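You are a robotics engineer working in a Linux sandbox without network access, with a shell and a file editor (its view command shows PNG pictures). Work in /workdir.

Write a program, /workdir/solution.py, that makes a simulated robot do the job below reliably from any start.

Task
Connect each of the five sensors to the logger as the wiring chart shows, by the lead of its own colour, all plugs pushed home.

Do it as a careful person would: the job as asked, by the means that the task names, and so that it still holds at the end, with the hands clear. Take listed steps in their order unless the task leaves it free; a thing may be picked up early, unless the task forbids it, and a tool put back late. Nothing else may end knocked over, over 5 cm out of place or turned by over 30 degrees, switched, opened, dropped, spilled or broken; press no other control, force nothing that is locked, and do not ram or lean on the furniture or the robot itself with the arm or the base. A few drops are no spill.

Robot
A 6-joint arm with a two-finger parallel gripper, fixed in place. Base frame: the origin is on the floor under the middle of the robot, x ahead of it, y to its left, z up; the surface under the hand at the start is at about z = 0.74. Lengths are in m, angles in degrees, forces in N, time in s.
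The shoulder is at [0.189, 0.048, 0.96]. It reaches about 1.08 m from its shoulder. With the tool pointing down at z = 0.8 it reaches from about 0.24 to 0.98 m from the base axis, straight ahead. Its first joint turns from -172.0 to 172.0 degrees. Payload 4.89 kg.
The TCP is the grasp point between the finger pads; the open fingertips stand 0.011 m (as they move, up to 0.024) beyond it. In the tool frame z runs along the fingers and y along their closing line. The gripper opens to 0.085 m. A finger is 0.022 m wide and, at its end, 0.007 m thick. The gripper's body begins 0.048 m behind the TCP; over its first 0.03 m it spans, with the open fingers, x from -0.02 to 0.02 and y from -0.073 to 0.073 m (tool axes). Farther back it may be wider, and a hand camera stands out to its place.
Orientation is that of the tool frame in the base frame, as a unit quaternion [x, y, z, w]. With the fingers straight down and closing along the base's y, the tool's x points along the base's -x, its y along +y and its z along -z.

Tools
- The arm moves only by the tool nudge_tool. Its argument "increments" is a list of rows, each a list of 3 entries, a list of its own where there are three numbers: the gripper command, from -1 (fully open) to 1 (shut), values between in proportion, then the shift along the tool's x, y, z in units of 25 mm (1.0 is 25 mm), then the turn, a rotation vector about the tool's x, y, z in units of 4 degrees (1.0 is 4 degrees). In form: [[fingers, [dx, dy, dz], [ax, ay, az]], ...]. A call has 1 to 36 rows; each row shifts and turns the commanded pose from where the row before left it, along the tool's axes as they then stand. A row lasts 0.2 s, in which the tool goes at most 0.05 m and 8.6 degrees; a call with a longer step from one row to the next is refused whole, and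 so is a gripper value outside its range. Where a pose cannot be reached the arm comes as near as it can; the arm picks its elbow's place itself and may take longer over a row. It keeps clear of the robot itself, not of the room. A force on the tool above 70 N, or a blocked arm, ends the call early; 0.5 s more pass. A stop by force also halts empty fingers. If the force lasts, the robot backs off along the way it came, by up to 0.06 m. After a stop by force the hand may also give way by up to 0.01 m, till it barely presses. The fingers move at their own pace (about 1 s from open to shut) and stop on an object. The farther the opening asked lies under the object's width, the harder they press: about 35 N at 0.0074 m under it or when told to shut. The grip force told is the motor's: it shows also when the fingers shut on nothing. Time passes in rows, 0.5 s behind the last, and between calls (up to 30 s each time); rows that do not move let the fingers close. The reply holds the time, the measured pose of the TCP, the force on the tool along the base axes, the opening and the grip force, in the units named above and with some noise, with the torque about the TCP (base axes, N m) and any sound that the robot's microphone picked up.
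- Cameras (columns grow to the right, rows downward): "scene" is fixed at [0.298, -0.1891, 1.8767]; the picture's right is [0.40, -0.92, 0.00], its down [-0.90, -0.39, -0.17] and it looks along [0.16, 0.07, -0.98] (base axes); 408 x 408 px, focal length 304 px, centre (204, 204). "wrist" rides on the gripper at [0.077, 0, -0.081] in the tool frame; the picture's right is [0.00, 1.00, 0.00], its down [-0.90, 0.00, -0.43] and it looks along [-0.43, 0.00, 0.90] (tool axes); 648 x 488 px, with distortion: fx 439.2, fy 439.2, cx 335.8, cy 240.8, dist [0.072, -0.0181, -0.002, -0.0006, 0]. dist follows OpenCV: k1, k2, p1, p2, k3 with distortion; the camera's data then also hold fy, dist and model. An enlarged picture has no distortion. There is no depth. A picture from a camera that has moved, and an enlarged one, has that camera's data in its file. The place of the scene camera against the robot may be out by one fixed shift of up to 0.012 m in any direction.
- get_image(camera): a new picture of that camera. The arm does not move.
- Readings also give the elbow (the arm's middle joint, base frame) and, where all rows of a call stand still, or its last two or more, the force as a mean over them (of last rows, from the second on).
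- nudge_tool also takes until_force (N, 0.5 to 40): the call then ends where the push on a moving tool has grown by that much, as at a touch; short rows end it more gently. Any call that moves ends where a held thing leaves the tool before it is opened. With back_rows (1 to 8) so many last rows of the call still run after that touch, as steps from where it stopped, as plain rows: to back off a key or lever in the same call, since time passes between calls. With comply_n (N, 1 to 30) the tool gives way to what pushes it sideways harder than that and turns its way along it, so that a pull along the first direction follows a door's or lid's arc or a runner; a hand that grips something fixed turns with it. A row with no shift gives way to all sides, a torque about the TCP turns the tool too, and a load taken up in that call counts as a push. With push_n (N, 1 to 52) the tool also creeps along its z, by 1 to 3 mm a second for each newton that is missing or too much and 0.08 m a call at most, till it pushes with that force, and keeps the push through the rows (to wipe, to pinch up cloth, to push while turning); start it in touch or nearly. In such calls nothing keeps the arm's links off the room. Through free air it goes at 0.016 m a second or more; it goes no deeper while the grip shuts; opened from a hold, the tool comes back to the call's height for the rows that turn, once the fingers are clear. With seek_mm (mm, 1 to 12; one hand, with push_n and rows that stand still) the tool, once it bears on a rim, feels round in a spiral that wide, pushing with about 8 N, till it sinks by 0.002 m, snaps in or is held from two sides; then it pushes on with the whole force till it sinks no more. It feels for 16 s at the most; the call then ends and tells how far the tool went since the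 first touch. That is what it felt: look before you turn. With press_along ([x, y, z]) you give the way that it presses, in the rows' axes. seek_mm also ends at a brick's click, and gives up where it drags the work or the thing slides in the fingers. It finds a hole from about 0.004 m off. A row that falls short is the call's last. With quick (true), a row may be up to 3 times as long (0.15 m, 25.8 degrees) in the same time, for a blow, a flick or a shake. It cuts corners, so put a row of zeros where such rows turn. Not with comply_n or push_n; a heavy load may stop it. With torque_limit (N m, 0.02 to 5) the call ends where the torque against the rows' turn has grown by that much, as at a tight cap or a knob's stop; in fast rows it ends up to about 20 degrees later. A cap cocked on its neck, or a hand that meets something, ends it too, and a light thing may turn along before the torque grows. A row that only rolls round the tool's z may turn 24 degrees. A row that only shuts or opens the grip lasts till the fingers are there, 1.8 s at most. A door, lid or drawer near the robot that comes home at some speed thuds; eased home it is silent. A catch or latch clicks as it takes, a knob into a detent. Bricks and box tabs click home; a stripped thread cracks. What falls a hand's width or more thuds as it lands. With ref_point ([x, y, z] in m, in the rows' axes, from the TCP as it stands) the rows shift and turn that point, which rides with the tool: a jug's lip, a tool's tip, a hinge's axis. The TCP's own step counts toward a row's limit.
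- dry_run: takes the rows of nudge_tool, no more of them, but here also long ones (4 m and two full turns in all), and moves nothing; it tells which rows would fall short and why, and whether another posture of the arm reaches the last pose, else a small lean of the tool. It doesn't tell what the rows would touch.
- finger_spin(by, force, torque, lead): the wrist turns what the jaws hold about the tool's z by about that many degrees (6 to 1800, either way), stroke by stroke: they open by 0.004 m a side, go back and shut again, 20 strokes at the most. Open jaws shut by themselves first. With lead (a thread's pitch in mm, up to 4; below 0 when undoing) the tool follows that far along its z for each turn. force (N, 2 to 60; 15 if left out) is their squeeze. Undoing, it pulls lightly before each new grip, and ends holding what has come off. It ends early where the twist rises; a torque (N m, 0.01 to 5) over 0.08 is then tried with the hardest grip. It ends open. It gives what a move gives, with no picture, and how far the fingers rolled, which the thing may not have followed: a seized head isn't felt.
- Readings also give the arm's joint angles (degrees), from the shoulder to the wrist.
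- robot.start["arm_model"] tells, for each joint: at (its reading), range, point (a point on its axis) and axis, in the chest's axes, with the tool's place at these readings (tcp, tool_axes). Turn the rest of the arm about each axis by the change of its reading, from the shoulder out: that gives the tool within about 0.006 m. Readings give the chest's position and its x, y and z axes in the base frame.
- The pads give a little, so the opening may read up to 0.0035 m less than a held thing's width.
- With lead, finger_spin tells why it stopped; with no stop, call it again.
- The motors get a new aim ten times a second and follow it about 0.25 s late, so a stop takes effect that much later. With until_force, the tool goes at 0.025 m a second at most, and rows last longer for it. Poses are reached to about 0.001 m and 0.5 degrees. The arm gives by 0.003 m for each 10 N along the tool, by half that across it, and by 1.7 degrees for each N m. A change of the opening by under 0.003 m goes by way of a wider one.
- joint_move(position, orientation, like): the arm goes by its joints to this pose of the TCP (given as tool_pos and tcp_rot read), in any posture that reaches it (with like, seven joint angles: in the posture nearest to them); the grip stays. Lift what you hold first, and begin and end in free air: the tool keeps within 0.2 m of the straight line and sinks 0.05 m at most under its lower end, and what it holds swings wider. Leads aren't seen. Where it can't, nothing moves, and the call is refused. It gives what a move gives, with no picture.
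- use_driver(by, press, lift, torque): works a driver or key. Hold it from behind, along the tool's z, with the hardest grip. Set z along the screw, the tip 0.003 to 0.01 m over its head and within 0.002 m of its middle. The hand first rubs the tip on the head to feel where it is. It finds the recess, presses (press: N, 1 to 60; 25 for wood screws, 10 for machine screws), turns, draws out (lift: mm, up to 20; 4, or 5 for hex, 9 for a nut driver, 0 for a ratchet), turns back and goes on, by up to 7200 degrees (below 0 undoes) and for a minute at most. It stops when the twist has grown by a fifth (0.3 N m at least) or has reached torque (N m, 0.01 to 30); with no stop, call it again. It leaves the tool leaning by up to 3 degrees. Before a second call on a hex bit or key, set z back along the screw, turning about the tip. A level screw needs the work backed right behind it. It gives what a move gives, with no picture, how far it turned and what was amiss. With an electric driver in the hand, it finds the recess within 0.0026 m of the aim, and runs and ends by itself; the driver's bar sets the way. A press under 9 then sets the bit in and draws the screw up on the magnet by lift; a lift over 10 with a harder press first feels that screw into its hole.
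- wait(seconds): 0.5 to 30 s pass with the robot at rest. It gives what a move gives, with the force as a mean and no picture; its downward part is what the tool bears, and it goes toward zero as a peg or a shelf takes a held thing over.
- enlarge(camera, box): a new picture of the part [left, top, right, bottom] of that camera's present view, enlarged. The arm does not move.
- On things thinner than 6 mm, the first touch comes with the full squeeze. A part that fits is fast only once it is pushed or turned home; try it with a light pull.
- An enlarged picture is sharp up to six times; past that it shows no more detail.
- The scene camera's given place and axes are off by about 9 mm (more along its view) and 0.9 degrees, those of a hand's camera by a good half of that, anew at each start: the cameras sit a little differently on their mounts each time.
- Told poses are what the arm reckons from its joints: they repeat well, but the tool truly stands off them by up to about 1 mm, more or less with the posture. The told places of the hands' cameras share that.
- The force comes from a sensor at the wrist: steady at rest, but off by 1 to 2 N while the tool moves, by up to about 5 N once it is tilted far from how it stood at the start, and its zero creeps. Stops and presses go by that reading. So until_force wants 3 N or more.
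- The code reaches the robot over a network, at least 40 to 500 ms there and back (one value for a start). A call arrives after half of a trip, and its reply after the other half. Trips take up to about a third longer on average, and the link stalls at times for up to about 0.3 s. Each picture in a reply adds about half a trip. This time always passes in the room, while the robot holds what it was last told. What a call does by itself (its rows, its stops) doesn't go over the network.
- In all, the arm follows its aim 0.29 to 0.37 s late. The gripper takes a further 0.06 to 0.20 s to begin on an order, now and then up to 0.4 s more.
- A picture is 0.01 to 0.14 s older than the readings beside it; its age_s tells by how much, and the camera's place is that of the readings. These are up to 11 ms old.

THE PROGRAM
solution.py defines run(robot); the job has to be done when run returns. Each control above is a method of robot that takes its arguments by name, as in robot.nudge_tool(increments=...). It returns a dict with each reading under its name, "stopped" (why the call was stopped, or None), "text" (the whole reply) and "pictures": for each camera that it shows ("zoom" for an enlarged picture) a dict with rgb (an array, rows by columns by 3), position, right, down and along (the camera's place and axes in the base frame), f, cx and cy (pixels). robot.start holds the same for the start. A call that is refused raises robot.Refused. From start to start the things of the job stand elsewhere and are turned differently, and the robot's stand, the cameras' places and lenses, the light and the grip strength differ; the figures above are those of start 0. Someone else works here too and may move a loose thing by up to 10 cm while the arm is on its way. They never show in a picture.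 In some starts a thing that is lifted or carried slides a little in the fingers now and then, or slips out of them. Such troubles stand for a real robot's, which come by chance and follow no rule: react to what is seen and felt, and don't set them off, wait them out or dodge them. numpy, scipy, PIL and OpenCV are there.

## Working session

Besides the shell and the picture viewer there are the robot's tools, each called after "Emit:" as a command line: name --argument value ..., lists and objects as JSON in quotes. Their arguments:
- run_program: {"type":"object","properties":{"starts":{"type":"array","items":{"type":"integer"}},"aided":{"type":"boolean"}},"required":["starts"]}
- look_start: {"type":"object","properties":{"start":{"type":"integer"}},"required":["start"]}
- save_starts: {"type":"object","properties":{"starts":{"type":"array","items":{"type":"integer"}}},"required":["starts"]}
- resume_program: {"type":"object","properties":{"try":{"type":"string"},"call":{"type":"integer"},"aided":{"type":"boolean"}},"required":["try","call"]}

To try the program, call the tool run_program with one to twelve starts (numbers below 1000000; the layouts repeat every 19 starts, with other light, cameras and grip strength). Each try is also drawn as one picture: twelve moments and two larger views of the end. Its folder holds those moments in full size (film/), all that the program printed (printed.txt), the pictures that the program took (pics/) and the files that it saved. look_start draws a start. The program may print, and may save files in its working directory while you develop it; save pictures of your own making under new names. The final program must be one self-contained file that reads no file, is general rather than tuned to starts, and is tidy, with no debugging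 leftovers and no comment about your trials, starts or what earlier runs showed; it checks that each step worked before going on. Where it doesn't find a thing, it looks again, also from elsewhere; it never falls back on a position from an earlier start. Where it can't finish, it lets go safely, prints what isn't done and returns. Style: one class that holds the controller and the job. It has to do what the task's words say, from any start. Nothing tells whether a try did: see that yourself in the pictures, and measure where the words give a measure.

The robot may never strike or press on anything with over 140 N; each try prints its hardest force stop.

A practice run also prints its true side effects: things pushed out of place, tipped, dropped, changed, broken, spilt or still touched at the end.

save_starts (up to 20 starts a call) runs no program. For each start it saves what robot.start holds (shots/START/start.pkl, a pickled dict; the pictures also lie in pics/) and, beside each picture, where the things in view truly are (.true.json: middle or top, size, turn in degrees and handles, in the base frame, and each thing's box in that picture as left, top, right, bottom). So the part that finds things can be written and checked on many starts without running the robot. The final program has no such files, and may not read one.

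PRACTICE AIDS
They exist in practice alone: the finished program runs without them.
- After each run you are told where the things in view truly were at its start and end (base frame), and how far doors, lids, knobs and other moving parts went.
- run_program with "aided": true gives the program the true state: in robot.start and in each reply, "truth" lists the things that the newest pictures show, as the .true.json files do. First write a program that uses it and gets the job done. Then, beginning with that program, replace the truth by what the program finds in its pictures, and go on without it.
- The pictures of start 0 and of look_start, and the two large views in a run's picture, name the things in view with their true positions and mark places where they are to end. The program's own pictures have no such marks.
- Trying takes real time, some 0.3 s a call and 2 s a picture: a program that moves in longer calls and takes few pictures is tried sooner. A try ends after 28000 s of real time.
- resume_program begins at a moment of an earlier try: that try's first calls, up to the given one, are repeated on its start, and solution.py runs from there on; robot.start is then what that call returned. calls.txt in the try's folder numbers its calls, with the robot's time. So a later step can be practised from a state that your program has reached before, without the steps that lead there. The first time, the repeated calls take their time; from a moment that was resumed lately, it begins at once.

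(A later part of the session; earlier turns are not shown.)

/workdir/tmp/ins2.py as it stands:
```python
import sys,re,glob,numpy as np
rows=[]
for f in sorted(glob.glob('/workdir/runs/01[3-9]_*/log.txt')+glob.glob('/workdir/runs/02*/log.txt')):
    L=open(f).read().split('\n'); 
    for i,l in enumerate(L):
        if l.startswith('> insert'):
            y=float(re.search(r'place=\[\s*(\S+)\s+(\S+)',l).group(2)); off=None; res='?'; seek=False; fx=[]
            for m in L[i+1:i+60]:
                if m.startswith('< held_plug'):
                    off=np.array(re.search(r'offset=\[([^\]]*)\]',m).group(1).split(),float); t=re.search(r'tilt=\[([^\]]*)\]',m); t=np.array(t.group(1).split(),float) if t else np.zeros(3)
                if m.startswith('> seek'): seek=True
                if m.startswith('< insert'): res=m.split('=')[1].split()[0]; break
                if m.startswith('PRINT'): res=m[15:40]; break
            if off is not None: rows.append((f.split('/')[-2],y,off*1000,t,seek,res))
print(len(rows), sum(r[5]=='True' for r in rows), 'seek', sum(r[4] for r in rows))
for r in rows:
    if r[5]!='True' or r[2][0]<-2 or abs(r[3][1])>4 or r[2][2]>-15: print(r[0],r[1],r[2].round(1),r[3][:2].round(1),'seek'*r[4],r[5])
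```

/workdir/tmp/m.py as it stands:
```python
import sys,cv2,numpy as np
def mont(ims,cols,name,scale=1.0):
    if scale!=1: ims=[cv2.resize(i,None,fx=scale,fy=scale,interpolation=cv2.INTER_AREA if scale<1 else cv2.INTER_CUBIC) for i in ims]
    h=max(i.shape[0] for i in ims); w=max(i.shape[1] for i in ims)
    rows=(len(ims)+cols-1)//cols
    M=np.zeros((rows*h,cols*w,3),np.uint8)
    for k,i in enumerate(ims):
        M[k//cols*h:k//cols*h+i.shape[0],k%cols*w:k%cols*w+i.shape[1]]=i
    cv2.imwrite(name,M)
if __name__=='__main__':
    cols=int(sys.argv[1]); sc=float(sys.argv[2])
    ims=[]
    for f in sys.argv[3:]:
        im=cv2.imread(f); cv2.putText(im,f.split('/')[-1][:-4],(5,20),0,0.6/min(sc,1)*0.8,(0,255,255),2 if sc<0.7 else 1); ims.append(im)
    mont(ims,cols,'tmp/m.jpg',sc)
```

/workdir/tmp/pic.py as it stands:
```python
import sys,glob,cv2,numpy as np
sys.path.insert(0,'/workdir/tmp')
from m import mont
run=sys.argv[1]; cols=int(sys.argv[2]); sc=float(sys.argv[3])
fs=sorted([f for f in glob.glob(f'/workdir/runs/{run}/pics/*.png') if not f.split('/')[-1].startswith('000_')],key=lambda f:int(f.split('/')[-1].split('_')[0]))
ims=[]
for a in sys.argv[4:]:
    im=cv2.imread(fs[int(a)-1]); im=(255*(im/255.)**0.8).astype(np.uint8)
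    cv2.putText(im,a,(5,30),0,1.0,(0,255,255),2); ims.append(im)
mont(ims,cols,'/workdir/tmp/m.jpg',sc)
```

Emit:
run_program --starts '[38,41,42,43,47,48,56,53,39,40,45,44]' --aided true

```text
start 38: the program ran to its end; ended at 1367 s after 562 calls; force stops 0; side effects: none; picture: runs/017_start38/film.png
truly, at the start (base frame, m): red lead middle [0.649, 0.148, 0.743]; red plug middle [0.772, 0.134, 0.747], turned -72.0 degrees; red plug middle [0.786, 0.092, 0.747], turned -72.0 degrees; blue lead middle [0.521, -0.459, 0.744]; blue plug middle [0.666, -0.487, 0.748], turned -117.0 degrees; blue plug middle [0.655, -0.522, 0.747], turned -111.0 degrees; yellow lead middle [0.587, 0.328, 0.743]; yellow plug middle [0.735, 0.344, 0.747], turned -93.0 degrees; yellow plug middle [0.733, 0.3, 0.747], turned -93.0 degrees; green lead middle [0.63, -0.486, 0.743]; green plug middle [0.778, -0.482, 0.747], turned -100.0 degrees; green plug middle [0.773, -0.526, 0.747], turned -97.0 degrees; orange lead middle [0.411, -0.36, 0.743]; orange plug middle [0.556, -0.384, 0.747], turned -107.0 degrees; orange plug middle [0.549, -0.404, 0.747], turned -99.0 degrees
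truly, at the end (base frame, m): red lead middle [0.434, -0.025, 0.775]; red plug middle [0.524, 0.118, 0.788], turned 90.0 degrees; red plug middle [0.524, -0.183, 0.788], turned -90.0 degrees; blue lead middle [0.411, -0.032, 0.775]; blue plug middle [0.524, 0.074, 0.788], turned 90.0 degrees; blue plug middle [0.523, -0.144, 0.789], turned -90.0 degrees; yellow lead middle [0.429, -0.115, 0.77]; yellow plug middle [0.524, 0.03, 0.788], turned -89.0 degrees; yellow plug middle [0.524, -0.262, 0.788], turned 80.0 degrees; green lead middle [0.436, -0.155, 0.777]; green plug middle [0.524, -0.302, 0.788], turned 89.0 degrees; green plug middle [0.523, -0.014, 0.789], turned 91.0 degrees; orange lead middle [0.398, -0.139, 0.758]; orange plug middle [0.524, -0.223, 0.788], turned -90.0 degrees; orange plug middle [0.524, -0.058, 0.788], turned -90.0 degrees; wiring chart middle [0.859, -0.225, 0.873], turned -102.0 degrees
[] troubles 9 tugs 3

start 41: the program ran to its end; ended at 1223 s after 512 calls; force stops 0; side effects: none; picture: runs/017_start41/film.png
truly, at the start (base frame, m): red lead middle [0.565, 0.147, 0.743]; red plug middle [0.71, 0.178, 0.747], turned -86.0 degrees; red plug middle [0.713, 0.134, 0.747], turned -86.0 degrees; blue lead middle [0.791, -0.394, 0.751]; blue plug middle [0.912, -0.435, 0.747], turned -118.0 degrees; blue plug middle [0.891, -0.474, 0.747], turned -118.0 degrees; yellow lead middle [0.576, 0.285, 0.743]; yellow plug middle [0.724, 0.299, 0.747], turned -93.0 degrees; yellow plug middle [0.721, 0.255, 0.747], turned -93.0 degrees; green lead middle [0.714, -0.701, 0.743]; green plug middle [0.837, -0.619, 0.747], turned -65.0 degrees; green plug middle [0.856, -0.658, 0.747], turned -65.0 degrees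; orange lead middle [0.678, -0.496, 0.743]; orange plug middle [0.796, -0.406, 0.747], turned -61.0 degrees; orange plug middle [0.817, -0.444, 0.747], turned -61.0 degrees; wiring chart middle [0.888, -0.112, 0.873], turned -99.0 degrees
truly, at the end (base frame, m): red lead middle [0.527, -0.084, 0.767]; red plug middle [0.624, -0.234, 0.788], turned -90.0 degrees; red plug middle [0.624, 0.068, 0.788], turned -90.0 degrees; blue lead middle [0.532, -0.114, 0.769]; blue plug middle [0.624, -0.194, 0.788], turned -90.0 degrees; blue plug middle [0.624, 0.024, 0.788], turned -90.0 degrees; yellow lead middle [0.507, -0.16, 0.771]; yellow plug middle [0.624, -0.313, 0.788], turned -90.0 degrees; yellow plug middle [0.624, -0.02, 0.788], turned -90.0 degrees; green lead middle [0.524, -0.205, 0.78]; green plug middle [0.623, -0.064, 0.789], turned -90.0 degrees; green plug middle [0.623, -0.352, 0.789], turned 91.0 degrees; orange lead middle [0.495, -0.191, 0.763]; orange plug middle [0.624, -0.273, 0.788], turned -90.0 degrees; orange plug middle [0.624, -0.108, 0.788], turned -90.0 degrees; wiring chart middle [0.888, -0.112, 0.873], turned -99.0 degrees
[] troubles 9 tugs 2

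start 42: the program ran to its end; ended at 1158 s after 530 calls; force stops 0; side effects: none; picture: runs/017_start42/film.png
truly, at the start (base frame, m): red lead middle [0.417, 0.088, 0.743]; red plug middle [0.565, 0.081, 0.747], turned -101.0 degrees; red plug middle [0.557, 0.038, 0.747], turned -101.0 degrees; blue lead middle [0.683, -0.633, 0.744]; blue plug middle [0.78, -0.525, 0.747], turned -90.0 degrees; blue plug middle [0.779, -0.569, 0.747], turned -91.0 degrees; yellow lead middle [0.641, 0.062, 0.743]; yellow plug middle [0.756, 0.044, 0.747], turned -70.0 degrees; green lead middle [0.641, -0.736, 0.743]; green plug middle [0.786, -0.722, 0.747], turned -95.0 degrees; green plug middle [0.789, -0.766, 0.747], turned -95.0 degrees; orange lead middle [0.56, -0.649, 0.743]; orange plug middle [0.695, -0.572, 0.747], turned -62.0 degrees; orange plug middle [0.697, -0.621, 0.747], turned -67.0 degrees
truly, at the end (base frame, m): red lead middle [0.429, -0.183, 0.773]; red plug middle [0.524, -0.333, 0.788], turned 89.0 degrees; blue lead middle [0.422, -0.193, 0.779]; blue plug middle [0.524, -0.076, 0.788], turned -90.0 degrees; blue plug middle [0.524, -0.293, 0.788], turned -92.0 degrees; yellow lead middle [0.427, -0.264, 0.773]; yellow plug middle [0.524, -0.12, 0.788], turned -89.0 degrees; yellow plug middle [0.524, -0.412, 0.788], turned 89.0 degrees; green lead middle [0.427, -0.302, 0.78]; green plug middle [0.524, -0.164, 0.788], turned -90.0 degrees; green plug middle [0.523, -0.452, 0.789], turned 96.0 degrees; orange lead middle [0.403, -0.262, 0.77]; orange plug middle [0.523, -0.208, 0.789], turned 89.0 degrees; orange plug middle [0.524, -0.373, 0.788], turned 89.0 degrees; wiring chart middle [0.789, -0.253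, 0.873], turned -94.0 degrees
[] troubles 9 tugs 3

start 43: the program ran to its end; ended at 1274 s after 588 calls; force stops 0; side effects: none; picture: runs/017_start43/film.png
truly, at the start (base frame, m): red lead middle [0.642, 0.141, 0.743]; red plug middle [0.76, 0.073, 0.747], turned -129.0 degrees; red plug middle [0.733, 0.039, 0.747], turned -129.0 degrees; blue lead middle [0.625, -0.596, 0.743]; blue plug middle [0.771, -0.587, 0.747], turned -71.0 degrees; yellow lead middle [0.429, 0.124, 0.743]; yellow plug middle [0.533, 0.23, 0.747], turned -53.0 degrees; yellow plug middle [0.56, 0.194, 0.747], turned -53.0 degrees; green lead middle [0.625, -0.691, 0.743]; green plug middle [0.771, -0.665, 0.747], turned -88.0 degrees; green plug middle [0.772, -0.709, 0.747], turned -88.0 degrees; orange lead middle [0.54, -0.564, 0.743]; orange plug middle [0.681, -0.517, 0.747], turned -80.0 degrees; orange plug middle [0.689, -0.56, 0.747], turned -80.0 degrees
truly, at the end (base frame, m): red lead middle [0.422, -0.135, 0.775]; red plug middle [0.524, -0.283, 0.788], turned -90.0 degrees; red plug middle [0.524, 0.018, 0.788], turned -90.0 degrees; blue lead middle [0.415, -0.126, 0.78]; blue plug middle [0.524, -0.026, 0.788], turned -90.0 degrees; blue plug middle [0.524, -0.244, 0.788], turned 89.0 degrees; yellow lead middle [0.428, -0.216, 0.767]; yellow plug middle [0.524, -0.07, 0.787], turned -89.0 degrees; yellow plug middle [0.524, -0.362, 0.788], turned 88.0 degrees; green lead middle [0.416, -0.257, 0.78]; green plug middle [0.524, -0.114, 0.788], turned 90.0 degrees; green plug middle [0.524, -0.402, 0.788], turned 90.0 degrees; orange lead middle [0.395, -0.235, 0.775]; orange plug middle [0.524, -0.158, 0.788], turned 90.0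 degrees; orange plug middle [0.524, -0.323, 0.787], turned -90.0 degrees; wiring chart middle [0.786, -0.237, 0.873], turned -99.0 degrees
[] troubles 11 tugs 2

start 47: the program ran to its end; ended at 878 s after 425 calls; force stops 0; side effects: none; picture: runs/017_start47/film.png
truly, at the start (base frame, m): red lead middle [0.612, 0.088, 0.743]; red plug middle [0.762, 0.089, 0.747], turned -105.0 degrees; red plug middle [0.751, 0.047, 0.747], turned -105.0 degrees; blue lead middle [0.62, -0.659, 0.743]; blue plug middle [0.747, -0.583, 0.747], turned -68.0 degrees; blue plug middle [0.764, -0.624, 0.747], turned -68.0 degrees; yellow lead middle [0.427, 0.166, 0.743]; yellow plug middle [0.574, 0.182, 0.747], turned -92.0 degrees; yellow plug middle [0.572, 0.138, 0.747], turned -92.0 degrees; green lead middle [0.528, -0.814, 0.743]; green plug middle [0.645, -0.723, 0.747], turned -61.0 degrees; green plug middle [0.667, -0.761, 0.747], turned -61.0 degrees; orange lead middle [0.65, -0.511, 0.743]; orange plug middle [0.791, -0.457, 0.747], turned -87.0 degrees; orange plug middle [0.793, -0.501, 0.747], turned -87.0 degrees; wiring chart middle [0.787, -0.208, 0.873], turned -90.0 degrees
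truly, at the end (base frame, m): red lead middle [0.431, -0.184, 0.772]; red plug middle [0.524, -0.032, 0.788], turned -90.0 degrees; red plug middle [0.524, -0.334, 0.788], turned 90.0 degrees; blue lead middle [0.402, -0.214, 0.778]; blue plug middle [0.524, -0.294, 0.788], turned -90.0 degrees; blue plug middle [0.524, -0.076, 0.788], turned -90.0 degrees; yellow lead middle [0.412, -0.256, 0.769]; yellow plug middle [0.524, -0.413, 0.788], turned -90.0 degrees; yellow plug middle [0.524, -0.12, 0.788], turned -90.0 degrees; green lead middle [0.424, -0.307, 0.779]; green plug middle [0.524, -0.452, 0.788], turned -90.0 degrees; green plug middle [0.524, -0.164, 0.788], turned 90.0 degrees; orange lead middle [0.408, -0.271, 0.768]; orange plug middle [0.524, -0.208, 0.788], turned -90.0 degrees; orange plug middle [0.523, -0.373, 0.788], turned -91.0 degrees; wiring chart middle [0.787, -0.208, 0.873], turned -90.0 degrees
[] troubles 3 tugs 2

start 48: the program ran to its end; ended at 1086 s after 527 calls; force stops 0; side effects: none; picture: runs/017_start48/film.png
truly, at the start (base frame, m): red lead middle [0.601, 0.179, 0.743]; red plug middle [0.741, 0.227, 0.747], turned -79.0 degrees; red plug middle [0.749, 0.184, 0.747], turned -80.0 degrees; blue lead middle [0.7, -0.459, 0.743]; blue plug middle [0.847, -0.476, 0.747], turned -106.0 degrees; blue plug middle [0.836, -0.519, 0.747], turned -101.0 degrees; yellow lead middle [0.654, 0.325, 0.743]; yellow plug middle [0.802, 0.32, 0.747], turned -100.0 degrees; yellow plug middle [0.794, 0.277, 0.747], turned -100.0 degrees; green lead middle [0.649, -0.592, 0.743]; green plug middle [0.797, -0.591, 0.747], turned -98.0 degrees; green plug middle [0.791, -0.635, 0.747], turned -98.0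 degrees; orange lead middle [0.598, -0.441, 0.745]; orange plug middle [0.742, -0.399, 0.747], turned -79.0 degrees; orange plug middle [0.741, -0.425, 0.747], turned -72.0 degrees
truly, at the end (base frame, m): red lead middle [0.532, -0.033, 0.769]; red plug middle [0.624, 0.118, 0.788], turned 91.0 degrees; red plug middle [0.624, -0.183, 0.788], turned -91.0 degrees; blue lead middle [0.495, -0.062, 0.774]; blue plug middle [0.623, -0.144, 0.789], turned -89.0 degrees; blue plug middle [0.624, 0.074, 0.788], turned -90.0 degrees; yellow lead middle [0.535, -0.119, 0.766]; yellow plug middle [0.624, 0.029, 0.787], turned -88.0 degrees; yellow plug middle [0.624, -0.263, 0.788], turned -90.0 degrees; green lead middle [0.518, -0.159, 0.772]; green plug middle [0.623, -0.302, 0.788], turned -90.0 degrees; green plug middle [0.623, -0.014, 0.789], turned -89.0 degrees; orange lead middle [0.501, -0.13, 0.77]; orange plug middle [0.624, -0.058, 0.788], turned -90.0 degrees; orange plug middle [0.624, -0.223, 0.788], turned 90.0 degrees; wiring chart middle [0.884, -0.126, 0.873], turned -87.0 degrees
[] troubles 7 tugs 5

start 56: the program ran to its end; ended at 961 s after 436 calls; force stops 0; side effects: none; picture: runs/017_start56/film.png
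truly, at the start (base frame, m): red lead middle [0.555, 0.064, 0.743]; red plug middle [0.687, 0.072, 0.747], turned -70.0 degrees; red plug middle [0.701, 0.03, 0.747], turned -71.0 degrees; blue lead middle [0.593, -0.606, 0.743]; blue plug middle [0.734, -0.561, 0.747], turned -81.0 degrees; blue plug middle [0.741, -0.605, 0.747], turned -81.0 degrees; yellow lead middle [0.521, 0.158, 0.743]; yellow plug middle [0.669, 0.165, 0.747], turned -96.0 degrees; yellow plug middle [0.665, 0.121, 0.747], turned -96.0 degrees; green lead middle [0.482, -0.683, 0.743]; green plug middle [0.63, -0.685, 0.747], turned -99.0 degrees; green plug middle [0.623, -0.729, 0.747], turned -99.0 degrees; orange lead middle [0.593, -0.302, 0.756]; orange plug middle [0.64, -0.412, 0.747], turned -128.0 degrees; orange plug middle [0.613, -0.446, 0.747], turned -128.0 degrees; wiring chart middle [0.832, -0.315, 0.873], turned -90.0 degrees
truly, at the end (base frame, m): red lead middle [0.379, -0.133, 0.763]; red plug middle [0.474, -0.283, 0.788], turned -90.0 degrees; red plug middle [0.474, 0.018, 0.788], turned -90.0 degrees; blue lead middle [0.354, -0.136, 0.766]; blue plug middle [0.474, -0.244, 0.788], turned -90.0 degrees; blue plug middle [0.474, -0.026, 0.788], turned -90.0 degrees; yellow lead middle [0.38, -0.214, 0.77]; yellow plug middle [0.474, -0.07, 0.788], turned -90.0 degrees; yellow plug middle [0.474, -0.363, 0.788], turned -81.0 degrees; green lead middle [0.389, -0.248, 0.777]; green plug middle [0.474, -0.114, 0.788], turned -89.0 degrees; green plug middle [0.473, -0.401, 0.788], turned -134.0 degrees; orange lead middle [0.36, -0.237, 0.759]; orange plug middle [0.474, -0.323, 0.788], turned -90.0 degrees; orange plug middle [0.474, -0.158, 0.787], turned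 -89.0 degrees; wiring chart middle [0.832, -0.315, 0.873], turned -90.0 degrees
[] troubles 5 tugs 1

start 53: the program ran to its end; ended at 844 s after 400 calls; force stops 0; side effects: none; picture: runs/017_start53/film.png
truly, at the start (base frame, m): red lead middle [0.568, 0.167, 0.743]; red plug middle [0.702, 0.195, 0.747], turned -68.0 degrees; red plug middle [0.718, 0.154, 0.747], turned -69.0 degrees; blue lead middle [0.613, -0.43, 0.743]; blue plug middle [0.762, -0.46, 0.747], turned -124.0 degrees; blue plug middle [0.737, -0.496, 0.747], turned -124.0 degrees; yellow lead middle [0.443, 0.292, 0.743]; yellow plug middle [0.584, 0.338, 0.747], turned -80.0 degrees; yellow plug middle [0.591, 0.295, 0.747], turned -80.0 degrees; green lead middle [0.596, -0.578, 0.743]; green plug middle [0.74, -0.543, 0.747], turned -85.0 degrees; green plug middle [0.744, -0.587, 0.747], turned -85.0 degrees; orange lead middle [0.462, -0.358, 0.743]; orange plug middle [0.612, -0.354, 0.747], turned -103.0 degrees; orange plug middle [0.602, -0.397, 0.747], turned -103.0 degrees; wiring chart middle [0.718, -0.097, 0.873], turned -85.0 degrees
truly, at the end (base frame, m): red lead middle [0.374, -0.034, 0.768]; red plug middle [0.474, -0.183, 0.788], turned -90.0 degrees; red plug middle [0.474, 0.118, 0.788], turned -90.0 degrees; blue lead middle [0.354, -0.036, 0.765]; blue plug middle [0.474, -0.144, 0.788], turned -90.0 degrees; blue plug middle [0.474, 0.074, 0.788], turned -90.0 degrees; yellow lead middle [0.381, -0.117, 0.776]; yellow plug middle [0.474, 0.03, 0.788], turned -90.0 degrees; yellow plug middle [0.474, -0.263, 0.788], turned -90.0 degrees; green lead middle [0.375, -0.157, 0.78]; green plug middle [0.473, -0.014, 0.789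], turned 90.0 degrees; green plug middle [0.473, -0.302, 0.789], turned -90.0 degrees; orange lead middle [0.348, -0.136, 0.758]; orange plug middle [0.474, -0.223, 0.788], turned -90.0 degrees; orange plug middle [0.474, -0.058, 0.788], turned -90.0 degrees; wiring chart middle [0.718, -0.097, 0.873], turned -85.0 degrees
[] troubles 3 tugs 0

start 39: the program ran to its end; ended at 1163 s after 490 calls; force stops 0; side effects: none; picture: runs/017_start39/film.png
truly, at the start (base frame, m): red lead middle [0.506, 0.059, 0.743]; red plug middle [0.658, 0.063, 0.747], turned -97.0 degrees; red plug middle [0.645, 0.021, 0.747], turned -94.0 degrees; blue lead middle [0.496, -0.689, 0.744]; blue plug middle [0.638, -0.634, 0.747], turned -74.0 degrees; blue plug middle [0.639, -0.68, 0.747], turned -72.0 degrees; yellow lead middle [0.387, 0.073, 0.744]; yellow plug middle [0.533, 0.102, 0.747], turned -90.0 degrees; yellow plug middle [0.535, 0.057, 0.747], turned -87.0 degrees; green lead middle [0.596, -0.654, 0.743]; green plug middle [0.735, -0.7, 0.747], turned -113.0 degrees; green plug middle [0.717, -0.74, 0.747], turned -114.0 degrees; orange lead middle [0.522, -0.532, 0.743]; orange plug middle [0.669, -0.514, 0.747], turned -92.0 degrees; orange plug middle [0.668, -0.558, 0.747], turned -92.0 degrees; wiring chart middle [0.79, -0.268, 0.873], turned -99.0 degrees
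truly, at the end (base frame, m): red lead middle [0.382, -0.179, 0.774]; red plug middle [0.474, -0.032, 0.788], turned -90.0 degrees; red plug middle [0.474, -0.333, 0.788], turned 90.0 degrees; blue lead middle [0.365, -0.188, 0.771]; blue plug middle [0.474, -0.076, 0.788], turned -89.0 degrees; blue plug middle [0.474, -0.294, 0.788], turned -91.0 degrees; yellow lead middle [0.376, -0.266, 0.769]; yellow plug middle [0.474, -0.12, 0.788], turned -89.0 degrees; yellow plug middle [0.474, -0.412, 0.788], turned 85.0 degrees; green lead middle [0.36, -0.282, 0.787]; green plug middle [0.474, -0.452, 0.788], turned -90.0 degrees; green plug middle [0.474, -0.164, 0.788], turned -90.0 degrees; orange lead middle [0.365, -0.262, 0.761]; orange plug middle [0.474, -0.208, 0.788], turned -89.0 degrees; orange plug middle [0.473, -0.373, 0.787], turned -90.0 degrees; wiring chart middle [0.79, -0.268, 0.873], turned -99.0 degrees
[] troubles 6 tugs 3

start 40: the program ran to its end; ended at 1336 s after 606 calls; force stops 0; side effects: none; picture: runs/017_start40/film.png
truly, at the start (base frame, m): red lead middle [0.665, 0.223, 0.743]; red plug middle [0.815, 0.227, 0.747], turned -101.0 degrees; blue lead middle [0.815, -0.466, 0.746]; blue plug middle [0.92, -0.365, 0.747], turned -52.0 degrees; blue plug middle [0.947, -0.4, 0.747], turned -52.0 degrees; yellow lead middle [0.582, 0.253, 0.743]; yellow plug middle [0.7, 0.333, 0.747], turned -75.0 degrees; yellow plug middle [0.741, 0.266, 0.748], turned -72.0 degrees; green lead middle [0.714, -0.522, 0.744]; green plug middle [0.856, -0.537, 0.747], turned -105.0 degrees; green plug middle [0.854, -0.582, 0.747], turned -106.0 degrees; orange lead middle [0.69, -0.453, 0.744]; orange plug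 middle [0.839, -0.43, 0.747], turned -89.0 degrees; orange plug middle [0.834, -0.474, 0.747], turned -94.0 degrees
truly, at the end (base frame, m): red lead middle [0.584, -0.037, 0.768]; red plug middle [0.674, -0.184, 0.788], turned -124.0 degrees; red plug middle [0.674, 0.118, 0.788], turned 90.0 degrees; blue lead middle [0.582, -0.064, 0.77]; blue plug middle [0.674, 0.074, 0.788], turned -89.0 degrees; blue plug middle [0.674, -0.144, 0.788], turned -90.0 degrees; yellow lead middle [0.582, -0.117, 0.766]; yellow plug middle [0.674, -0.263, 0.788], turned -91.0 degrees; yellow plug middle [0.674, 0.03, 0.788], turned 90.0 degrees; green lead middle [0.577, -0.156, 0.77]; green plug middle [0.673, -0.301, 0.788], turned -93.0 degrees; green plug middle [0.673, -0.015, 0.788], turned -87.0 degrees; orange lead middle [0.548, -0.152, 0.77]; orange plug middle [0.674, -0.223, 0.788], turned -90.0 degrees; orange plug middle [0.674, -0.058, 0.788], turned 90.0 degrees; wiring chart middle [0.921, -0.074, 0.873], turned -95.0 degrees
[] troubles 10 tugs 8

start 45: the program ran to its end; ended at 1046 s after 482 calls; force stops 0; side effects: none; picture: runs/017_start45/film.png
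truly, at the start (base frame, m): red lead middle [0.579, 0.108, 0.767]; red plug middle [0.703, 0.175, 0.747], turned -76.0 degrees; red plug middle [0.713, 0.132, 0.747], turned -76.0 degrees; blue lead middle [0.445, -0.507, 0.743]; blue plug middle [0.591, -0.533, 0.747], turned -109.0 degrees; blue plug middle [0.577, -0.573, 0.747], turned -109.0 degrees; yellow lead middle [0.436, 0.194, 0.743]; yellow plug middle [0.567, 0.265, 0.747], turned -70.0 degrees; yellow plug middle [0.582, 0.223, 0.747], turned -70.0 degrees; green lead middle [0.556, -0.586, 0.743]; green plug middle [0.697, -0.541, 0.747], turned -81.0 degrees; green plug middle [0.704, -0.584, 0.747], turned -81.0 degrees; orange lead middle [0.695, -0.406, 0.77]; orange plug middle [0.673, -0.322, 0.747], turned -85.0 degrees; orange plug middle [0.673, -0.364, 0.747], turned -84.0 degrees
truly, at the end (base frame, m): red lead middle [0.454, -0.082, 0.772]; red plug middle [0.523, -0.233, 0.788], turned 91.0 degrees; blue lead middle [0.404, -0.086, 0.768]; blue plug middle [0.524, -0.194, 0.788], turned -90.0 degrees; yellow lead middle [0.423, -0.166, 0.764]; yellow plug middle [0.524, -0.313, 0.788], turned -90.0 degrees; yellow plug middle [0.524, -0.02, 0.788], turned -89.0 degrees; green lead middle [0.416, -0.208, 0.772]; green plug middle [0.523, -0.352, 0.788], turned -90.0 degrees; green plug middle [0.524, -0.064, 0.788], turned -90.0 degrees; orange lead middle [0.492, -0.256, 0.775]; orange plug middle [0.524, -0.108, 0.788], turned -89.0 degrees; orange plug middle [0.524, -0.273, 0.788], turned -91.0 degrees; wiring chart middle [0.872, -0.245, 0.873], turned -92.0 degrees
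[] troubles 8 tugs 0

start 44: the program ran to its end; ended at 919 s after 448 calls; force stops 0; side effects: none; picture: runs/017_start44/film.png
truly, at the start (base frame, m): red lead middle [0.457, 0.213, 0.743]; red plug middle [0.605, 0.22, 0.747], turned -96.0 degrees; red plug middle [0.601, 0.176, 0.747], turned -96.0 degrees; blue lead middle [0.699, -0.406, 0.743]; blue plug middle [0.853, -0.418, 0.747], turned -104.0 degrees; blue plug middle [0.832, -0.458, 0.747], turned -100.0 degrees; yellow lead middle [0.472, 0.405, 0.743]; yellow plug middle [0.613, 0.361, 0.747], turned -116.0 degrees; yellow plug middle [0.594, 0.322, 0.747], turned -116.0 degrees; green lead middle [0.637, -0.59, 0.743]; green plug middle [0.785, -0.58, 0.747], turned -94.0 degrees; green plug middle [0.781, -0.624, 0.747], turned -94.0 degrees; orange lead middle [0.615, -0.38, 0.744]; orange plug middle [0.761, -0.368, 0.747], turned -97.0 degrees; orange plug middle [0.761, -0.408, 0.747], turned -94.0 degrees; wiring chart middle [0.852, -0.12, 0.873], turned -94.0 degrees
truly, at the end (base frame, m): red lead middle [0.49, -0.034, 0.767]; red plug middle [0.574, 0.118, 0.788], turned -90.0 degrees; red plug middle [0.574, -0.184, 0.788], turned -90.0 degrees; blue lead middle [0.461, -0.026, 0.776]; blue plug middle [0.574, 0.074, 0.788], turned 3.0 degrees; blue plug middle [0.574, -0.144, 0.788], turned -90.0 degrees; yellow lead middle [0.472, -0.115, 0.765]; yellow plug middle [0.574, -0.263, 0.788], turned -90.0 degrees; yellow plug middle [0.574, 0.03, 0.788], turned -90.0 degrees; green lead middle [0.471, -0.159, 0.767]; green plug middle [0.574, -0.302, 0.788], turned -90.0 degrees; green plug middle [0.574, -0.014, 0.788], turned -90.0 degrees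; orange lead middle [0.446, -0.135, 0.772]; orange plug middle [0.574, -0.058, 0.788], turned 91.0 degrees; orange plug middle [0.574, -0.223, 0.788], turned -90.0 degrees; wiring chart middle [0.852, -0.12, 0.873], turned -94.0 degrees
[] troubles 7 tugs 1
```

```bash
cd /workdir; cp -r src tmp/src_v5; cd tmp; cat ../runs/017_*/log.txt | grep PRINT | sed 's/ at .*//' | sort | uniq -c; for s in 38 41 42 43 47 48 56 53 39 40 45 44; do echo "== $s"; python3 dg.py ../runs/017_start$s | grep -v "grip c[0-9.]* \(rise \)\?\(LAY [^ ]* \)\?IN$" | sed 's/!! the lead slipped out of the fingers.//; s/ \+/ /g' | grep -v "grip c[0-9.]* \(rise \)\?\(LAY [^ ]* \)\?!! DROP at \[[^]]*\] *$" | cut -c1-210; done
```

```text
     41 PRINT Trouble: DROP
      1 PRINT Trouble: the fingers met something on their way down.
     34 PRINT Trouble: the lead slipped out of the fingers.
      7 PRINT Trouble: the plug sits badly in the fingers.
      4 PRINT Trouble: there is no room for the fingers.
== 38
#35 t59 orange p17(0.552,-0.383)h-17 LOOSEN p18 orange cable(0.487,-0.363) c3.6 MOVE (-0.032,-0.182)
#53 t99 orange p20(0.518,-0.561)h-34 grip c1.2 LAY (0.476,-0.586) !! the plug sits badly in the fingers. MOVE (-0.000,-0.320)
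#85 t191 orange p24(0.472,-0.526)h-6 LOOSEN p25 orange body(0.509,-0.556) c3.6 MOVE (0.052,-0.019)
#309 t742 blue p51(0.652,-0.522)h-17 grip c2.9 rise LAY (0.447,-0.536) !! DROP at [-0.0932 -0.4392 0.5301] *thud* 
#331 t804 blue p54(0.420,-0.515)h-0 LOOSEN p55 blue pin(0.454,-0.515) c3.9 rise MOVE (0.000,0.065)
#417 t1009 green p66(0.524,-0.479)h8 grip c1.4 !! DROP at [-0.0265 -0.3875 0.2904] *thud* 
#436 t1051 green p69(0.528,-0.508)h-26 grip c2.6 LAY (0.657,-0.538) !! DROP at [ 0.1166 -0.4411 0.5299] *thud, thud* 
#458 t1110 green p72(0.638,-0.580)h-39 grip c1.2 !! DROP at [ 0.0986 -0.4832 0.0241] LAY (0.657,-0.538) IN
#495 t1199 green p76(0.592,-0.495)h-31 grip c1.3 !! the plug sits badly in the fingers. MOVE (-0.069,-0.394)
#557 t1359 inspect re:-0.3 or:-0.3 ye:-0.4 gr:-0.5 bl:-0.3 2:-0.7 3:-0.4 4:-0.5 5:-0.5 1:-0.3
== 41
#35 t56 red p17(0.706,0.177)h3 grip c1.3 LAY (0.758,0.233) !! DROP at [-0.0955 0.3298 0.2474] *thud* 
#60 t127 red p20(0.743,0.226)h5 grip c2.1 LAY (0.758,0.233) !! DROP at [0.1094 0.3802 0.5172] *thud* 
#170 t393 blue p34(0.908,-0.434)h-28 LOOSEN p35 blue body(0.908,-0.434) c2.1 lean26 MOVE (-0.178,-0.102)
#319 t767 yellow p53(0.720,0.299)h-3 grip c2.2 *thud * 
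#401 t962 green p64(0.835,-0.620)h25 LOOSEN p65 green cable(0.802,-0.637) c3.9 lean28 MOVE (-0.093,0.111)
#419 t1000 green p67(0.747,-0.506)h43 grip c1.4 !! DROP at [ 0.0951 -0.3751 0.177 ] *thud* 
#507 t1214 inspect re:-0.3 or:-0.5 ye:-0.3 gr:-0.3 bl:-0.2 2:-0.9 3:-0.7 4:-1.0 5:-1.0 1:-0.8
== 42
#156 t313 yellow p32(0.505,0.169)h1 grip c1.4 SEEK *snap * IN
#190 t389 orange p36(0.691,-0.575)h26 grip c2.8 rise 
#202 t413 orange p38(0.692,-0.623)h22 grip c2.8 rise LAY (0.474,-0.686) !! DROP at [-0.0648 -0.4393 0.53 ] *thud* 
#224 t469 orange p41(0.470,-0.673)h15 LOOSEN p42 orange cable(0.426,-0.684) c3.2 MOVE (-0.029,0.034)
#241 t500 orange p44(0.442,-0.640)h10 grip c1.4 LAY (0.474,-0.686) !! DROP at [-0.0644 -0.439 0.63 ] *thud* 
#262 t552 orange p47(0.456,-0.665)h-161 grip c1.2 LAY (0.474,-0.686) !! DROP at [-0.0647 -0.4394 0.63 ] *thud* 
#283 t614 orange p50(0.498,-0.674)h9 LOOSEN p51 orange cable(0.453,-0.680) c3.2 MOVE (-0.042,0.035)
#429 t932 green p70(0.781,-0.722)h-6 LOOSEN p71 green body(0.782,-0.723) c3.3 lean-40 MOVE (-0.106,0.126)
#525 t1150 inspect re:-0.0 or:-1.0 ye:-0.6 gr:-0.8 bl:-0.4 2:-0.1 3:-0.1 4:-0.1 5:-0.7 1:-0.2
== 43
#160 t325 red p32(0.453,-0.068)h-39 grip c2.2 !! the plug sits badly in the fingers. MOVE (0.035,0.197)
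#283 t590 orange p47(0.677,-0.518)h10 grip c1.3 LAY (0.600,-0.587) !! DROP at [ 0.0596 -0.3901 0.53 ] *thud* 
#305 t646 orange p50(0.598,-0.583)h-106 grip c1.3 !! DROP at [ 0.0968 -0.3098 0.5169] *thud, thud* 
#324 t695 orange p53(0.655,-0.532)h1 LOOSEN p54 orange pin(0.689,-0.530) c3.0 MOVE (-0.045,0.000)
#341 t726 orange p56(0.643,-0.551)h-22 grip c1.6 *thud* LAY (0.600,-0.587) !! the plug sits badly in the fingers. MOVE (-0.035,-0.197) !! DROP at [-0.0465 -0.1264 0.1043]
#440 t944 green p68(0.768,-0.666)h2 LOOSEN p69 green body(0.769,-0.666) c1.9 lean26 MOVE (-0.062,0.108)
#458 t977 green p71(0.709,-0.558)h25 grip c1.3 LAY (0.600,-0.587) !! the plug sits badly in the fingers. MOVE (-0.021,-0.118)
#488 t1052 green p75(0.476,-0.522)h-16 grip c1.6 LAY (0.480,-0.687) !! the plug sits badly in the fingers. MOVE (-0.021,-0.118)
#583 t1267 inspect re:0.1 or:-0.1 ye:0.3 gr:-0.2 bl:-0.0 2:-0.3 3:0.1 4:-0.1 5:-0.5 1:-0.2
== 47
#299 t610 green p49(0.643,-0.725)h29 LOOSEN p50 green cable(0.614,-0.742) c3.4 lean14 !! the fingers met something on their way down.
#308 t630 green p52(0.643,-0.725)h29 LOOSEN p53 green cable(0.601,-0.749) c3.8 lean14 MOVE (-0.037,0.065)
#325 t661 green p55(0.614,-0.679)h15 grip c1.4 LAY (0.455,0.065) !! DROP at [-0.0942 0.3304 0.3787] *thud* 
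#420 t870 inspect re:-0.6 or:-0.4 ye:-0.6 gr:-0.6 bl:-0.5 2:-0.2 3:0.1 4:0.1 5:-0.2 1:-0.2
== 48
#35 t45 red p17(0.738,0.225)h11 grip c1.4 LAY (0.545,-0.408) !! DROP at [-0.041 0.2744 0.6303] *thud* 
#55 t98 red p20(0.565,0.172)h-76 LOOSEN p21 red cable(0.554,0.217) c3.2 MOVE (-0.022,0.061)
#203 t420 yellow p38(0.579,-0.240)h-54 LOOSEN p39 yellow cable(0.557,-0.210) c3.6 lean14 MOVE (0.000,0.465)
#256 t539 orange p45(0.730,-0.402)h9 LOOSEN p46 orange pin(0.764,-0.396) c2.8 MOVE (0.044,-0.008)
#327 t683 orange p55(0.533,0.221)h61 grip c1.3 !! DROP at [-0.1058 0.3176 0.0245] IN
#359 t747 blue p59(0.840,-0.476)h-12 LOOSEN p60 blue body(0.840,-0.476) c1.9 lean26 MOVE (-0.061,0.022)
#440 t913 green p70(0.792,-0.592)h-8 LOOSEN p71 green body(0.792,-0.592) c1.8 lean26 MOVE (-0.074,0.042)
#522 t1080 inspect re:-0.5 or:-0.5 ye:-0.3 gr:-0.7 bl:-0.6 2:-0.5 3:-0.4 4:-0.2 5:-0.4 1:-0.5
== 56
#71 t138 red p21(0.561,0.240)h30 grip c1.4 !! DROP at [-0.0953 0.0168 0.1099] *thud* 
#187 t387 yellow p36(0.665,0.165)h-5 grip c1.3 !! DROP at [0.1756 0.3613 0.0241] LAY (0.548,0.214) IN
#324 t704 green p52(0.627,-0.685)h-9 grip c1.4 LAY (0.612,-0.586) !! DROP at [ 0.1221 -0.3893 0.6298] *thud* 
#345 t761 green p55(0.544,-0.585)h-149 LOOSEN p56 green pin(0.515,-0.603) c2.6 MOVE (0.015,0.042)
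#431 t954 inspect re:-1.0 or:-0.3 ye:-0.9 gr:-0.8 bl:-1.0 2:-0.6 3:-0.3 4:-0.3 5:-0.4 1:-0.6
== 53
#35 t49 orange p17(0.608,-0.354)h-14 grip c1.3 LAY (0.548,-0.487) SEEK *snap * IN
#277 t589 yellow p45(0.422,0.225)h50 grip c1.4 !! DROP at [-0.0667 0.3219 0.1101] *thud* 
#360 t762 green p56(0.605,-0.432)h-12 grip c1.3 !! DROP at [ 0.1157 -0.3353 0.0241] IN
#395 t837 inspect re:-0.6 or:-0.6 ye:-0.6 gr:-0.6 bl:-0.5 2:-0.5 3:-0.5 4:-0.3 5:-0.4 1:-0.6
== 39
#35 t58 orange p17(0.664,-0.560)h-3 grip c1.4 LAY (0.431,-0.638) SEEK *snap * IN
#71 t150 orange p21(0.386,-0.574)h-62 grip c1.3 !! DROP at [-0.1048 -0.3257 0.0245] IN
#242 t566 blue p41(0.635,-0.683)h17 grip c2.8 rise !! DROP at [ 0.1454 -0.4351 0.0283] LAY (0.431,-0.638) IN
#309 t730 green p49(0.732,-0.700)h-23 LOOSEN p50 green body(0.732,-0.701) c1.8 lean26 MOVE (-0.062,0.108)
#327 t768 green p52(0.675,-0.592)h-12 grip c1.2 !! DROP at [ 0.1589 -0.366 0.2908] *thud* 
#344 t808 green p55(0.695,-0.726)h-55 LOOSEN p56 green cable(0.661,-0.678) c3.8 MOVE (-0.057,0.100)
#361 t845 green p58(0.695,-0.628)h-10 grip c1.3 LAY (0.453,0.073) !! DROP at [-0.075 -0.0999 0.6299] *thud* 
#383 t907 green p61(0.421,-0.326)h11 LOOSEN p62 green cable(0.363,-0.338) c3.4 MOVE (-0.000,-0.245)
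#473 t1131 inspect re:-0.6 or:-0.6 ye:-0.5 gr:-0.6 bl:-0.5 2:-0.5 3:0.4 4:-0.3 5:-0.5 1:-0.5
#477 t1138 push_home re:-0.4 or:-0.6 ye:-0.5 gr:-0.5 bl:-0.4 2:-0.3 3:0.4 4:-0.1 5:-0.3 1:-0.3
== 40
#35 t51 yellow p17(0.697,0.332)h15 grip c1.4 LAY (0.752,0.342) !! DROP at [0.0615 0.4398 0.53 ] *thud* 
#58 t113 yellow p20(0.734,0.343)h-111 grip c1.4 LAY (0.782,0.342) SEEK *snap * IN
#95 t201 yellow p24(0.744,0.328)h36 grip c1.4 SEEK *snap * IN
#198 t442 blue p36(0.917,-0.369)h38 LOOSEN p37 blue body(0.917,-0.368) c2.0 lean26 MOVE (-0.044,0.008)
#215 t474 blue p39(0.873,-0.361)h38 grip c1.3 LAY (0.596,0.213) !! DROP at [-0.0937 0.3104 0.6299] *thud* 
#239 t541 blue p42(0.630,0.187)h-72 LOOSEN p43 blue cable(0.607,0.244) c3.7 MOVE (-0.035,0.042)
#292 t658 blue p49(0.737,0.322)h33 grip c1.4 !! DROP at [-0.0943 0.236 0.1098] *thud* 
#340 t761 green p56(0.853,-0.537)h-15 LOOSEN p57 green body(0.854,-0.537) c1.9 lean26 MOVE (-0.125,0.000)
#398 t892 green p64(0.635,-0.069)h-59 LOOSEN p65 green cable(0.573,0.036) c5.0 MOVE (-0.053,0.146)
#448 t1005 orange p70(0.836,-0.764)h71 LOOSEN !! there is no room for the fingers.
#506 t1122 orange p89(0.650,0.039)h35 LOOSEN !! there is no room for the fingers.
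#519 t1151 orange p94(0.650,0.039)h35 LOOSEN !! there is no room for the fingers.
#530 t1170 orange p99(0.650,0.039)h34 LOOSEN !! there is no room for the fingers.
#541 t1187 lay_anew *pop* LAY (0.632,0.283) IN
#601 t1328 inspect re:-0.3 or:-0.4 ye:-0.2 gr:-0.0 bl:-0.3 2:-0.7 3:-0.6 4:-0.4 5:-0.0 1:-0.7
== 45
#35 t50 red p17(0.700,0.175)h14 grip c1.2 !! DROP at [0.0882 0.2852 0.4039] *thud* 
#106 t202 red p27(0.669,0.256)h34 grip c1.4 !! DROP at [0.1088 0.4021 0.1099] *thud* 
#155 t304 orange p34(0.670,-0.322)h5 grip c1.3 LAY (0.445,0.164) SEEK *snap * IN
#195 t402 orange p38(0.408,0.246)h5 grip c1.2 SEEK notin notin !! the plug sits badly in the fingers. MOVE (0.035,-0.197) !! DROP at [-0.0114 -0.324 0.1043]
#235 t503 orange p44(0.493,-0.483)h122 grip c3.0 rise SEEK *snap * IN
#465 t1018 inspect re:0.0 or:0.0 ye:0.0 gr:-0.2 bl:0.7 2:-0.7 3:-0.3 4:-0.0 5:-0.4 1:-0.4
#469 t1023 push_home re:0.1 or:-0.0 ye:0.1 gr:-0.2 bl:0.3 2:-0.4 3:-0.1 4:0.0 5:-0.2 1:-0.3
== 44
#35 t48 red p17(0.602,0.219)h-6 grip c1.2 !! DROP at [0.0018 0.3139 0.1772] *thud* 
#87 t159 red p24(0.742,0.256)h9 grip c1.3 !! DROP at [0.1525 0.3529 0.0243] !! DROP at [-0.0968 0.3297 0.11 ] 
#173 t342 yellow p35(0.591,0.273)h24 grip c1.3 !! DROP at [0.0012 0.3703 0.1099] *thud* 
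#222 t439 green p42(0.781,-0.580)h-4 LOOSEN p43 green body(0.781,-0.580) c2.0 lean26 MOVE (-0.050,0.042)
#443 t912 inspect re:-0.6 or:-0.9 ye:-0.7 gr:-0.6 bl:-0.7 2:-0.6 3:-0.4 4:-0.3 5:-0.5 1:-0.6
```

```bash
cd /workdir/tmp; python3 ins2.py | grep "^01[67]" | cut -c1-110; python3 dg.py ../runs/017_start40 | tail -9 | cut -c1-160;  python3 pic.py 017_start40 4 0.7 65 66 67 69 70 71 88 89
```

```text
016_start16 0.0364 [  2.3   1.5 -18.5] [0.2 8.9]  True
016_start20 -0.208 [ -0.2   0.2 -15.5] [0.5 8.4]  True
016_start20 -0.0315 [ -0.6   0.3 -17. ] [0.3 4.5]  True
016_start20 -0.3331 [ -0.2   0.1 -16.6] [0.2 6.5]  True
016_start20 -0.0756 [  0.5  -0.  -17.2] [0.1 6. ]  True
016_start20 -0.1639 [  0.9   0.6 -18.5] [0.1 5.4]  True
016_start21 0.0734 [  1.   -0.3 -19.1] [0.1 9.8]  True
016_start21 -0.0577 [  0.5  -0.1 -17.5] [0.3 4.6]  True
016_start21 -0.2233 [ -1.1   0.1 -17.3] [-0.   5.4]  True
016_start21 -0.3019 [  1.1   0.1 -20.8] [-0.1  4.1]  True
016_start21 -0.014 [  1.5   0.1 -21.1] [-0.   4.1]  True
016_start45 0.0695 [ -0.5  -0.  -15.3] [-0.1 12.3] seek True
016_start45 -0.0193 [ -1.6   0.1 -14.3] [0.1 8.7]  True
016_start49 -0.223 [ -0.5   0.2 -15.4] [-0.   9.3]  True
016_start49 -0.0582 [  0.8  -0.2 -23.2] [ 0.1 21.8]  True
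016_start49 0.118 [ -0.    0.4 -17.5] [0.2 5.2]  True
016_start49 -0.3024 [  0.7  -0.1 -18.6] [0.2 8.6]  True
016_start49 -0.2627 [ -0.7  -0.1 -16. ] [-0.   4.1]  True
016_start50 -0.2738 [ -0.6  -0.5 -17.2] [0.5 4.2]  True
016_start50 -0.3132 [ -0.5  -0.7 -17.9] [0.5 5.6]  True
016_start50 -0.3527 [  1.5  -0.4 -21.8] [0.5 9.3]  True
016_start51 -0.1735 [ -1.1  -0.1 -14.9] [0.  5.5]  True
016_start51 -0.0085 [  0.2  -0.4 -15.6] [-0.2  5.2] seek True
016_start51 0.0801 [ -0.8  -0.  -15.4] [-0.1 11. ]  True
016_start51 0.0358 [  1.1  -0.1 -17.5] [ 0.1 11.4]  True
016_start52 0.0681 [  1.    0.2 -18.4] [-0.1  4.9]  True
016_start52 0.0241 [  0.8   0.2 -17.6] [0.1 7.5]  True
016_start52 -0.3516 [  1.    0.4 -19.7] [0.1 4.4]  True
016_start52 -0.0639 [  1.9   0.4 -19.3] [-0.2  6.2]  True
016_start53 -0.3034 [ -0.5   0.  -17.9] [0.  4.1]  True
016_start53 -0.0147 [  0.7  -0.1 -17.5] [0.1 4.5]  True
017_start38 -0.2231 [ -1.1   0.4 -14.7] [-0.3  9.5]  the plug sits badly in th
017_start38 -0.2231 [ -2.5   0.6 -17.9] [-0.7  5.2]  True
017_start38 -0.1833 [ -0.1   0.2 -16.1] [-0.7  4.6]  True
017_start38 0.1181 [ -4.5   0.3 -16.3] [-0.4  8.6]  True
017_start38 -0.0147 [  1.5   0.4 -18.3] [-0.2  4.1]  True
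017_start39 -0.1215 [ -2.1  -0.8 -20.3] [0.2 0.8]  True
017_start40 0.1175 [ -3.2  -0.4 -16.3] [-0.   1.5]  True
017_start40 -0.0152 [  1.4  -0.6 -14.8] [-0.2  4.3]  True
017_start40 -0.3039 [  1.3  -0.6 -16.6] [-0.7 10.3]  True
017_start41 -0.2735 [ -1.    0.  -16.5] [0.1 6. ]  True
017_start41 -0.0646 [  0.5  -0.4 -20.1] [0.4 4.5]  True
017_start41 -0.3524 [  1.4  -0.6 -19.6] [0.  4.6]  True
017_start42 -0.0316 [ -3.8   1.1 -20.3] [-0.4  1.7]  True
017_start42 -0.3332 [  0.2   0.9 -15.7] [-0.6  5.9]  True
017_start42 -0.4129 [ -0.6   0.7 -14.3] [-0.3  5.3] seek True
017_start42 -0.2091 [  1.2   0.8 -16.7] [-0.5  4.6]  True
017_start42 -0.2933 [ -0.3   1.  -15.9] [-0.5  5.1]  True
017_start42 -0.4528 [  1.9   1.  -18.3] [-0.6  5. ]  True
017_start43 -0.0264 [ -0.8  -0.3 -16.6] [-0. 12.]  True
017_start43 -0.3238 [ -3.6  -0.3 -15.5] [ 0.1 11.4]  the plug sits badly in th
017_start43 -0.3238 [ -0.1  -0.4 -15.6] [0.2 8.3]  True
017_start43 -0.4033 [  0.7  -0.3 -22.3] [ 0.6 24.1]  the plug sits badly in th
017_start43 -0.4033 [ 2.  -0.2 -8.2] [ 0.1 17.2]  the plug sits badly in th
017_start45 0.0694 [ -0.2  -0.  -15.6] [0.1 9.6]  True
017_start45 -0.2326 [  1.7  -0.1 -17.1] [-0.   4.6]  True
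017_start45 -0.2726 [ -1.9   0.1 -14.7] [ 0.2 -1.9] seek False
017_start45 -0.2726 [ -1.9   0.2 -15.5] [0.2 1.6]  False
017_start45 -0.2726 [ -4.4   0.2 -14.2] [-0.  6.]  the plug sits badly in th
017_start45 -0.3126 [ -0.9  -0.  -15. ] [0.  4.2]  True
017_start45 -0.3526 [  0.    0.3 -16.6] [0.2 5.3]  True
017_start48 -0.3027 [  0.4   0.8 -19.7] [0.6 5.1]  True
017_start48 -0.0149 [  1.1   0.6 -19.9] [0.5 4.5]  True
017_start53 -0.3033 [  0.3   0.2 -17.9] [-0.1  4.2]  True
017_start53 -0.0147 [  0.6   0.  -18.4] [0.2 4.3]  True
017_start56 -0.4022 [  2.4  -0.3 -20.3] [0.5 4.1]  True
#418 t938 green p67(0.544,0.074)h-148 grip c1.2 IN
#448 t1005 orange p70(0.836,-0.764)h71 LOOSEN !! there is no room for the fingers.
#455 t1016 orange p83(0.549,0.100)h69 grip c1.4 LAY (0.602,0.313) IN
#506 t1122 orange p89(0.650,0.039)h35 LOOSEN !! there is no room for the fingers.
#519 t1151 orange p94(0.650,0.039)h35 LOOSEN !! there is no room for the fingers.
#530 t1170 orange p99(0.650,0.039)h34 LOOSEN !! there is no room for the fingers.
#541 t1187 lay_anew *pop* LAY (0.632,0.283) IN
#572 t1263 orange p105(0.577,0.196)h49 grip c1.3 IN
#601 t1328 inspect re:-0.3 or:-0.4 ye:-0.2 gr:-0.0 bl:-0.3 2:-0.7 3:-0.6 4:-0.4 5:-0.0 1:-0.7
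```

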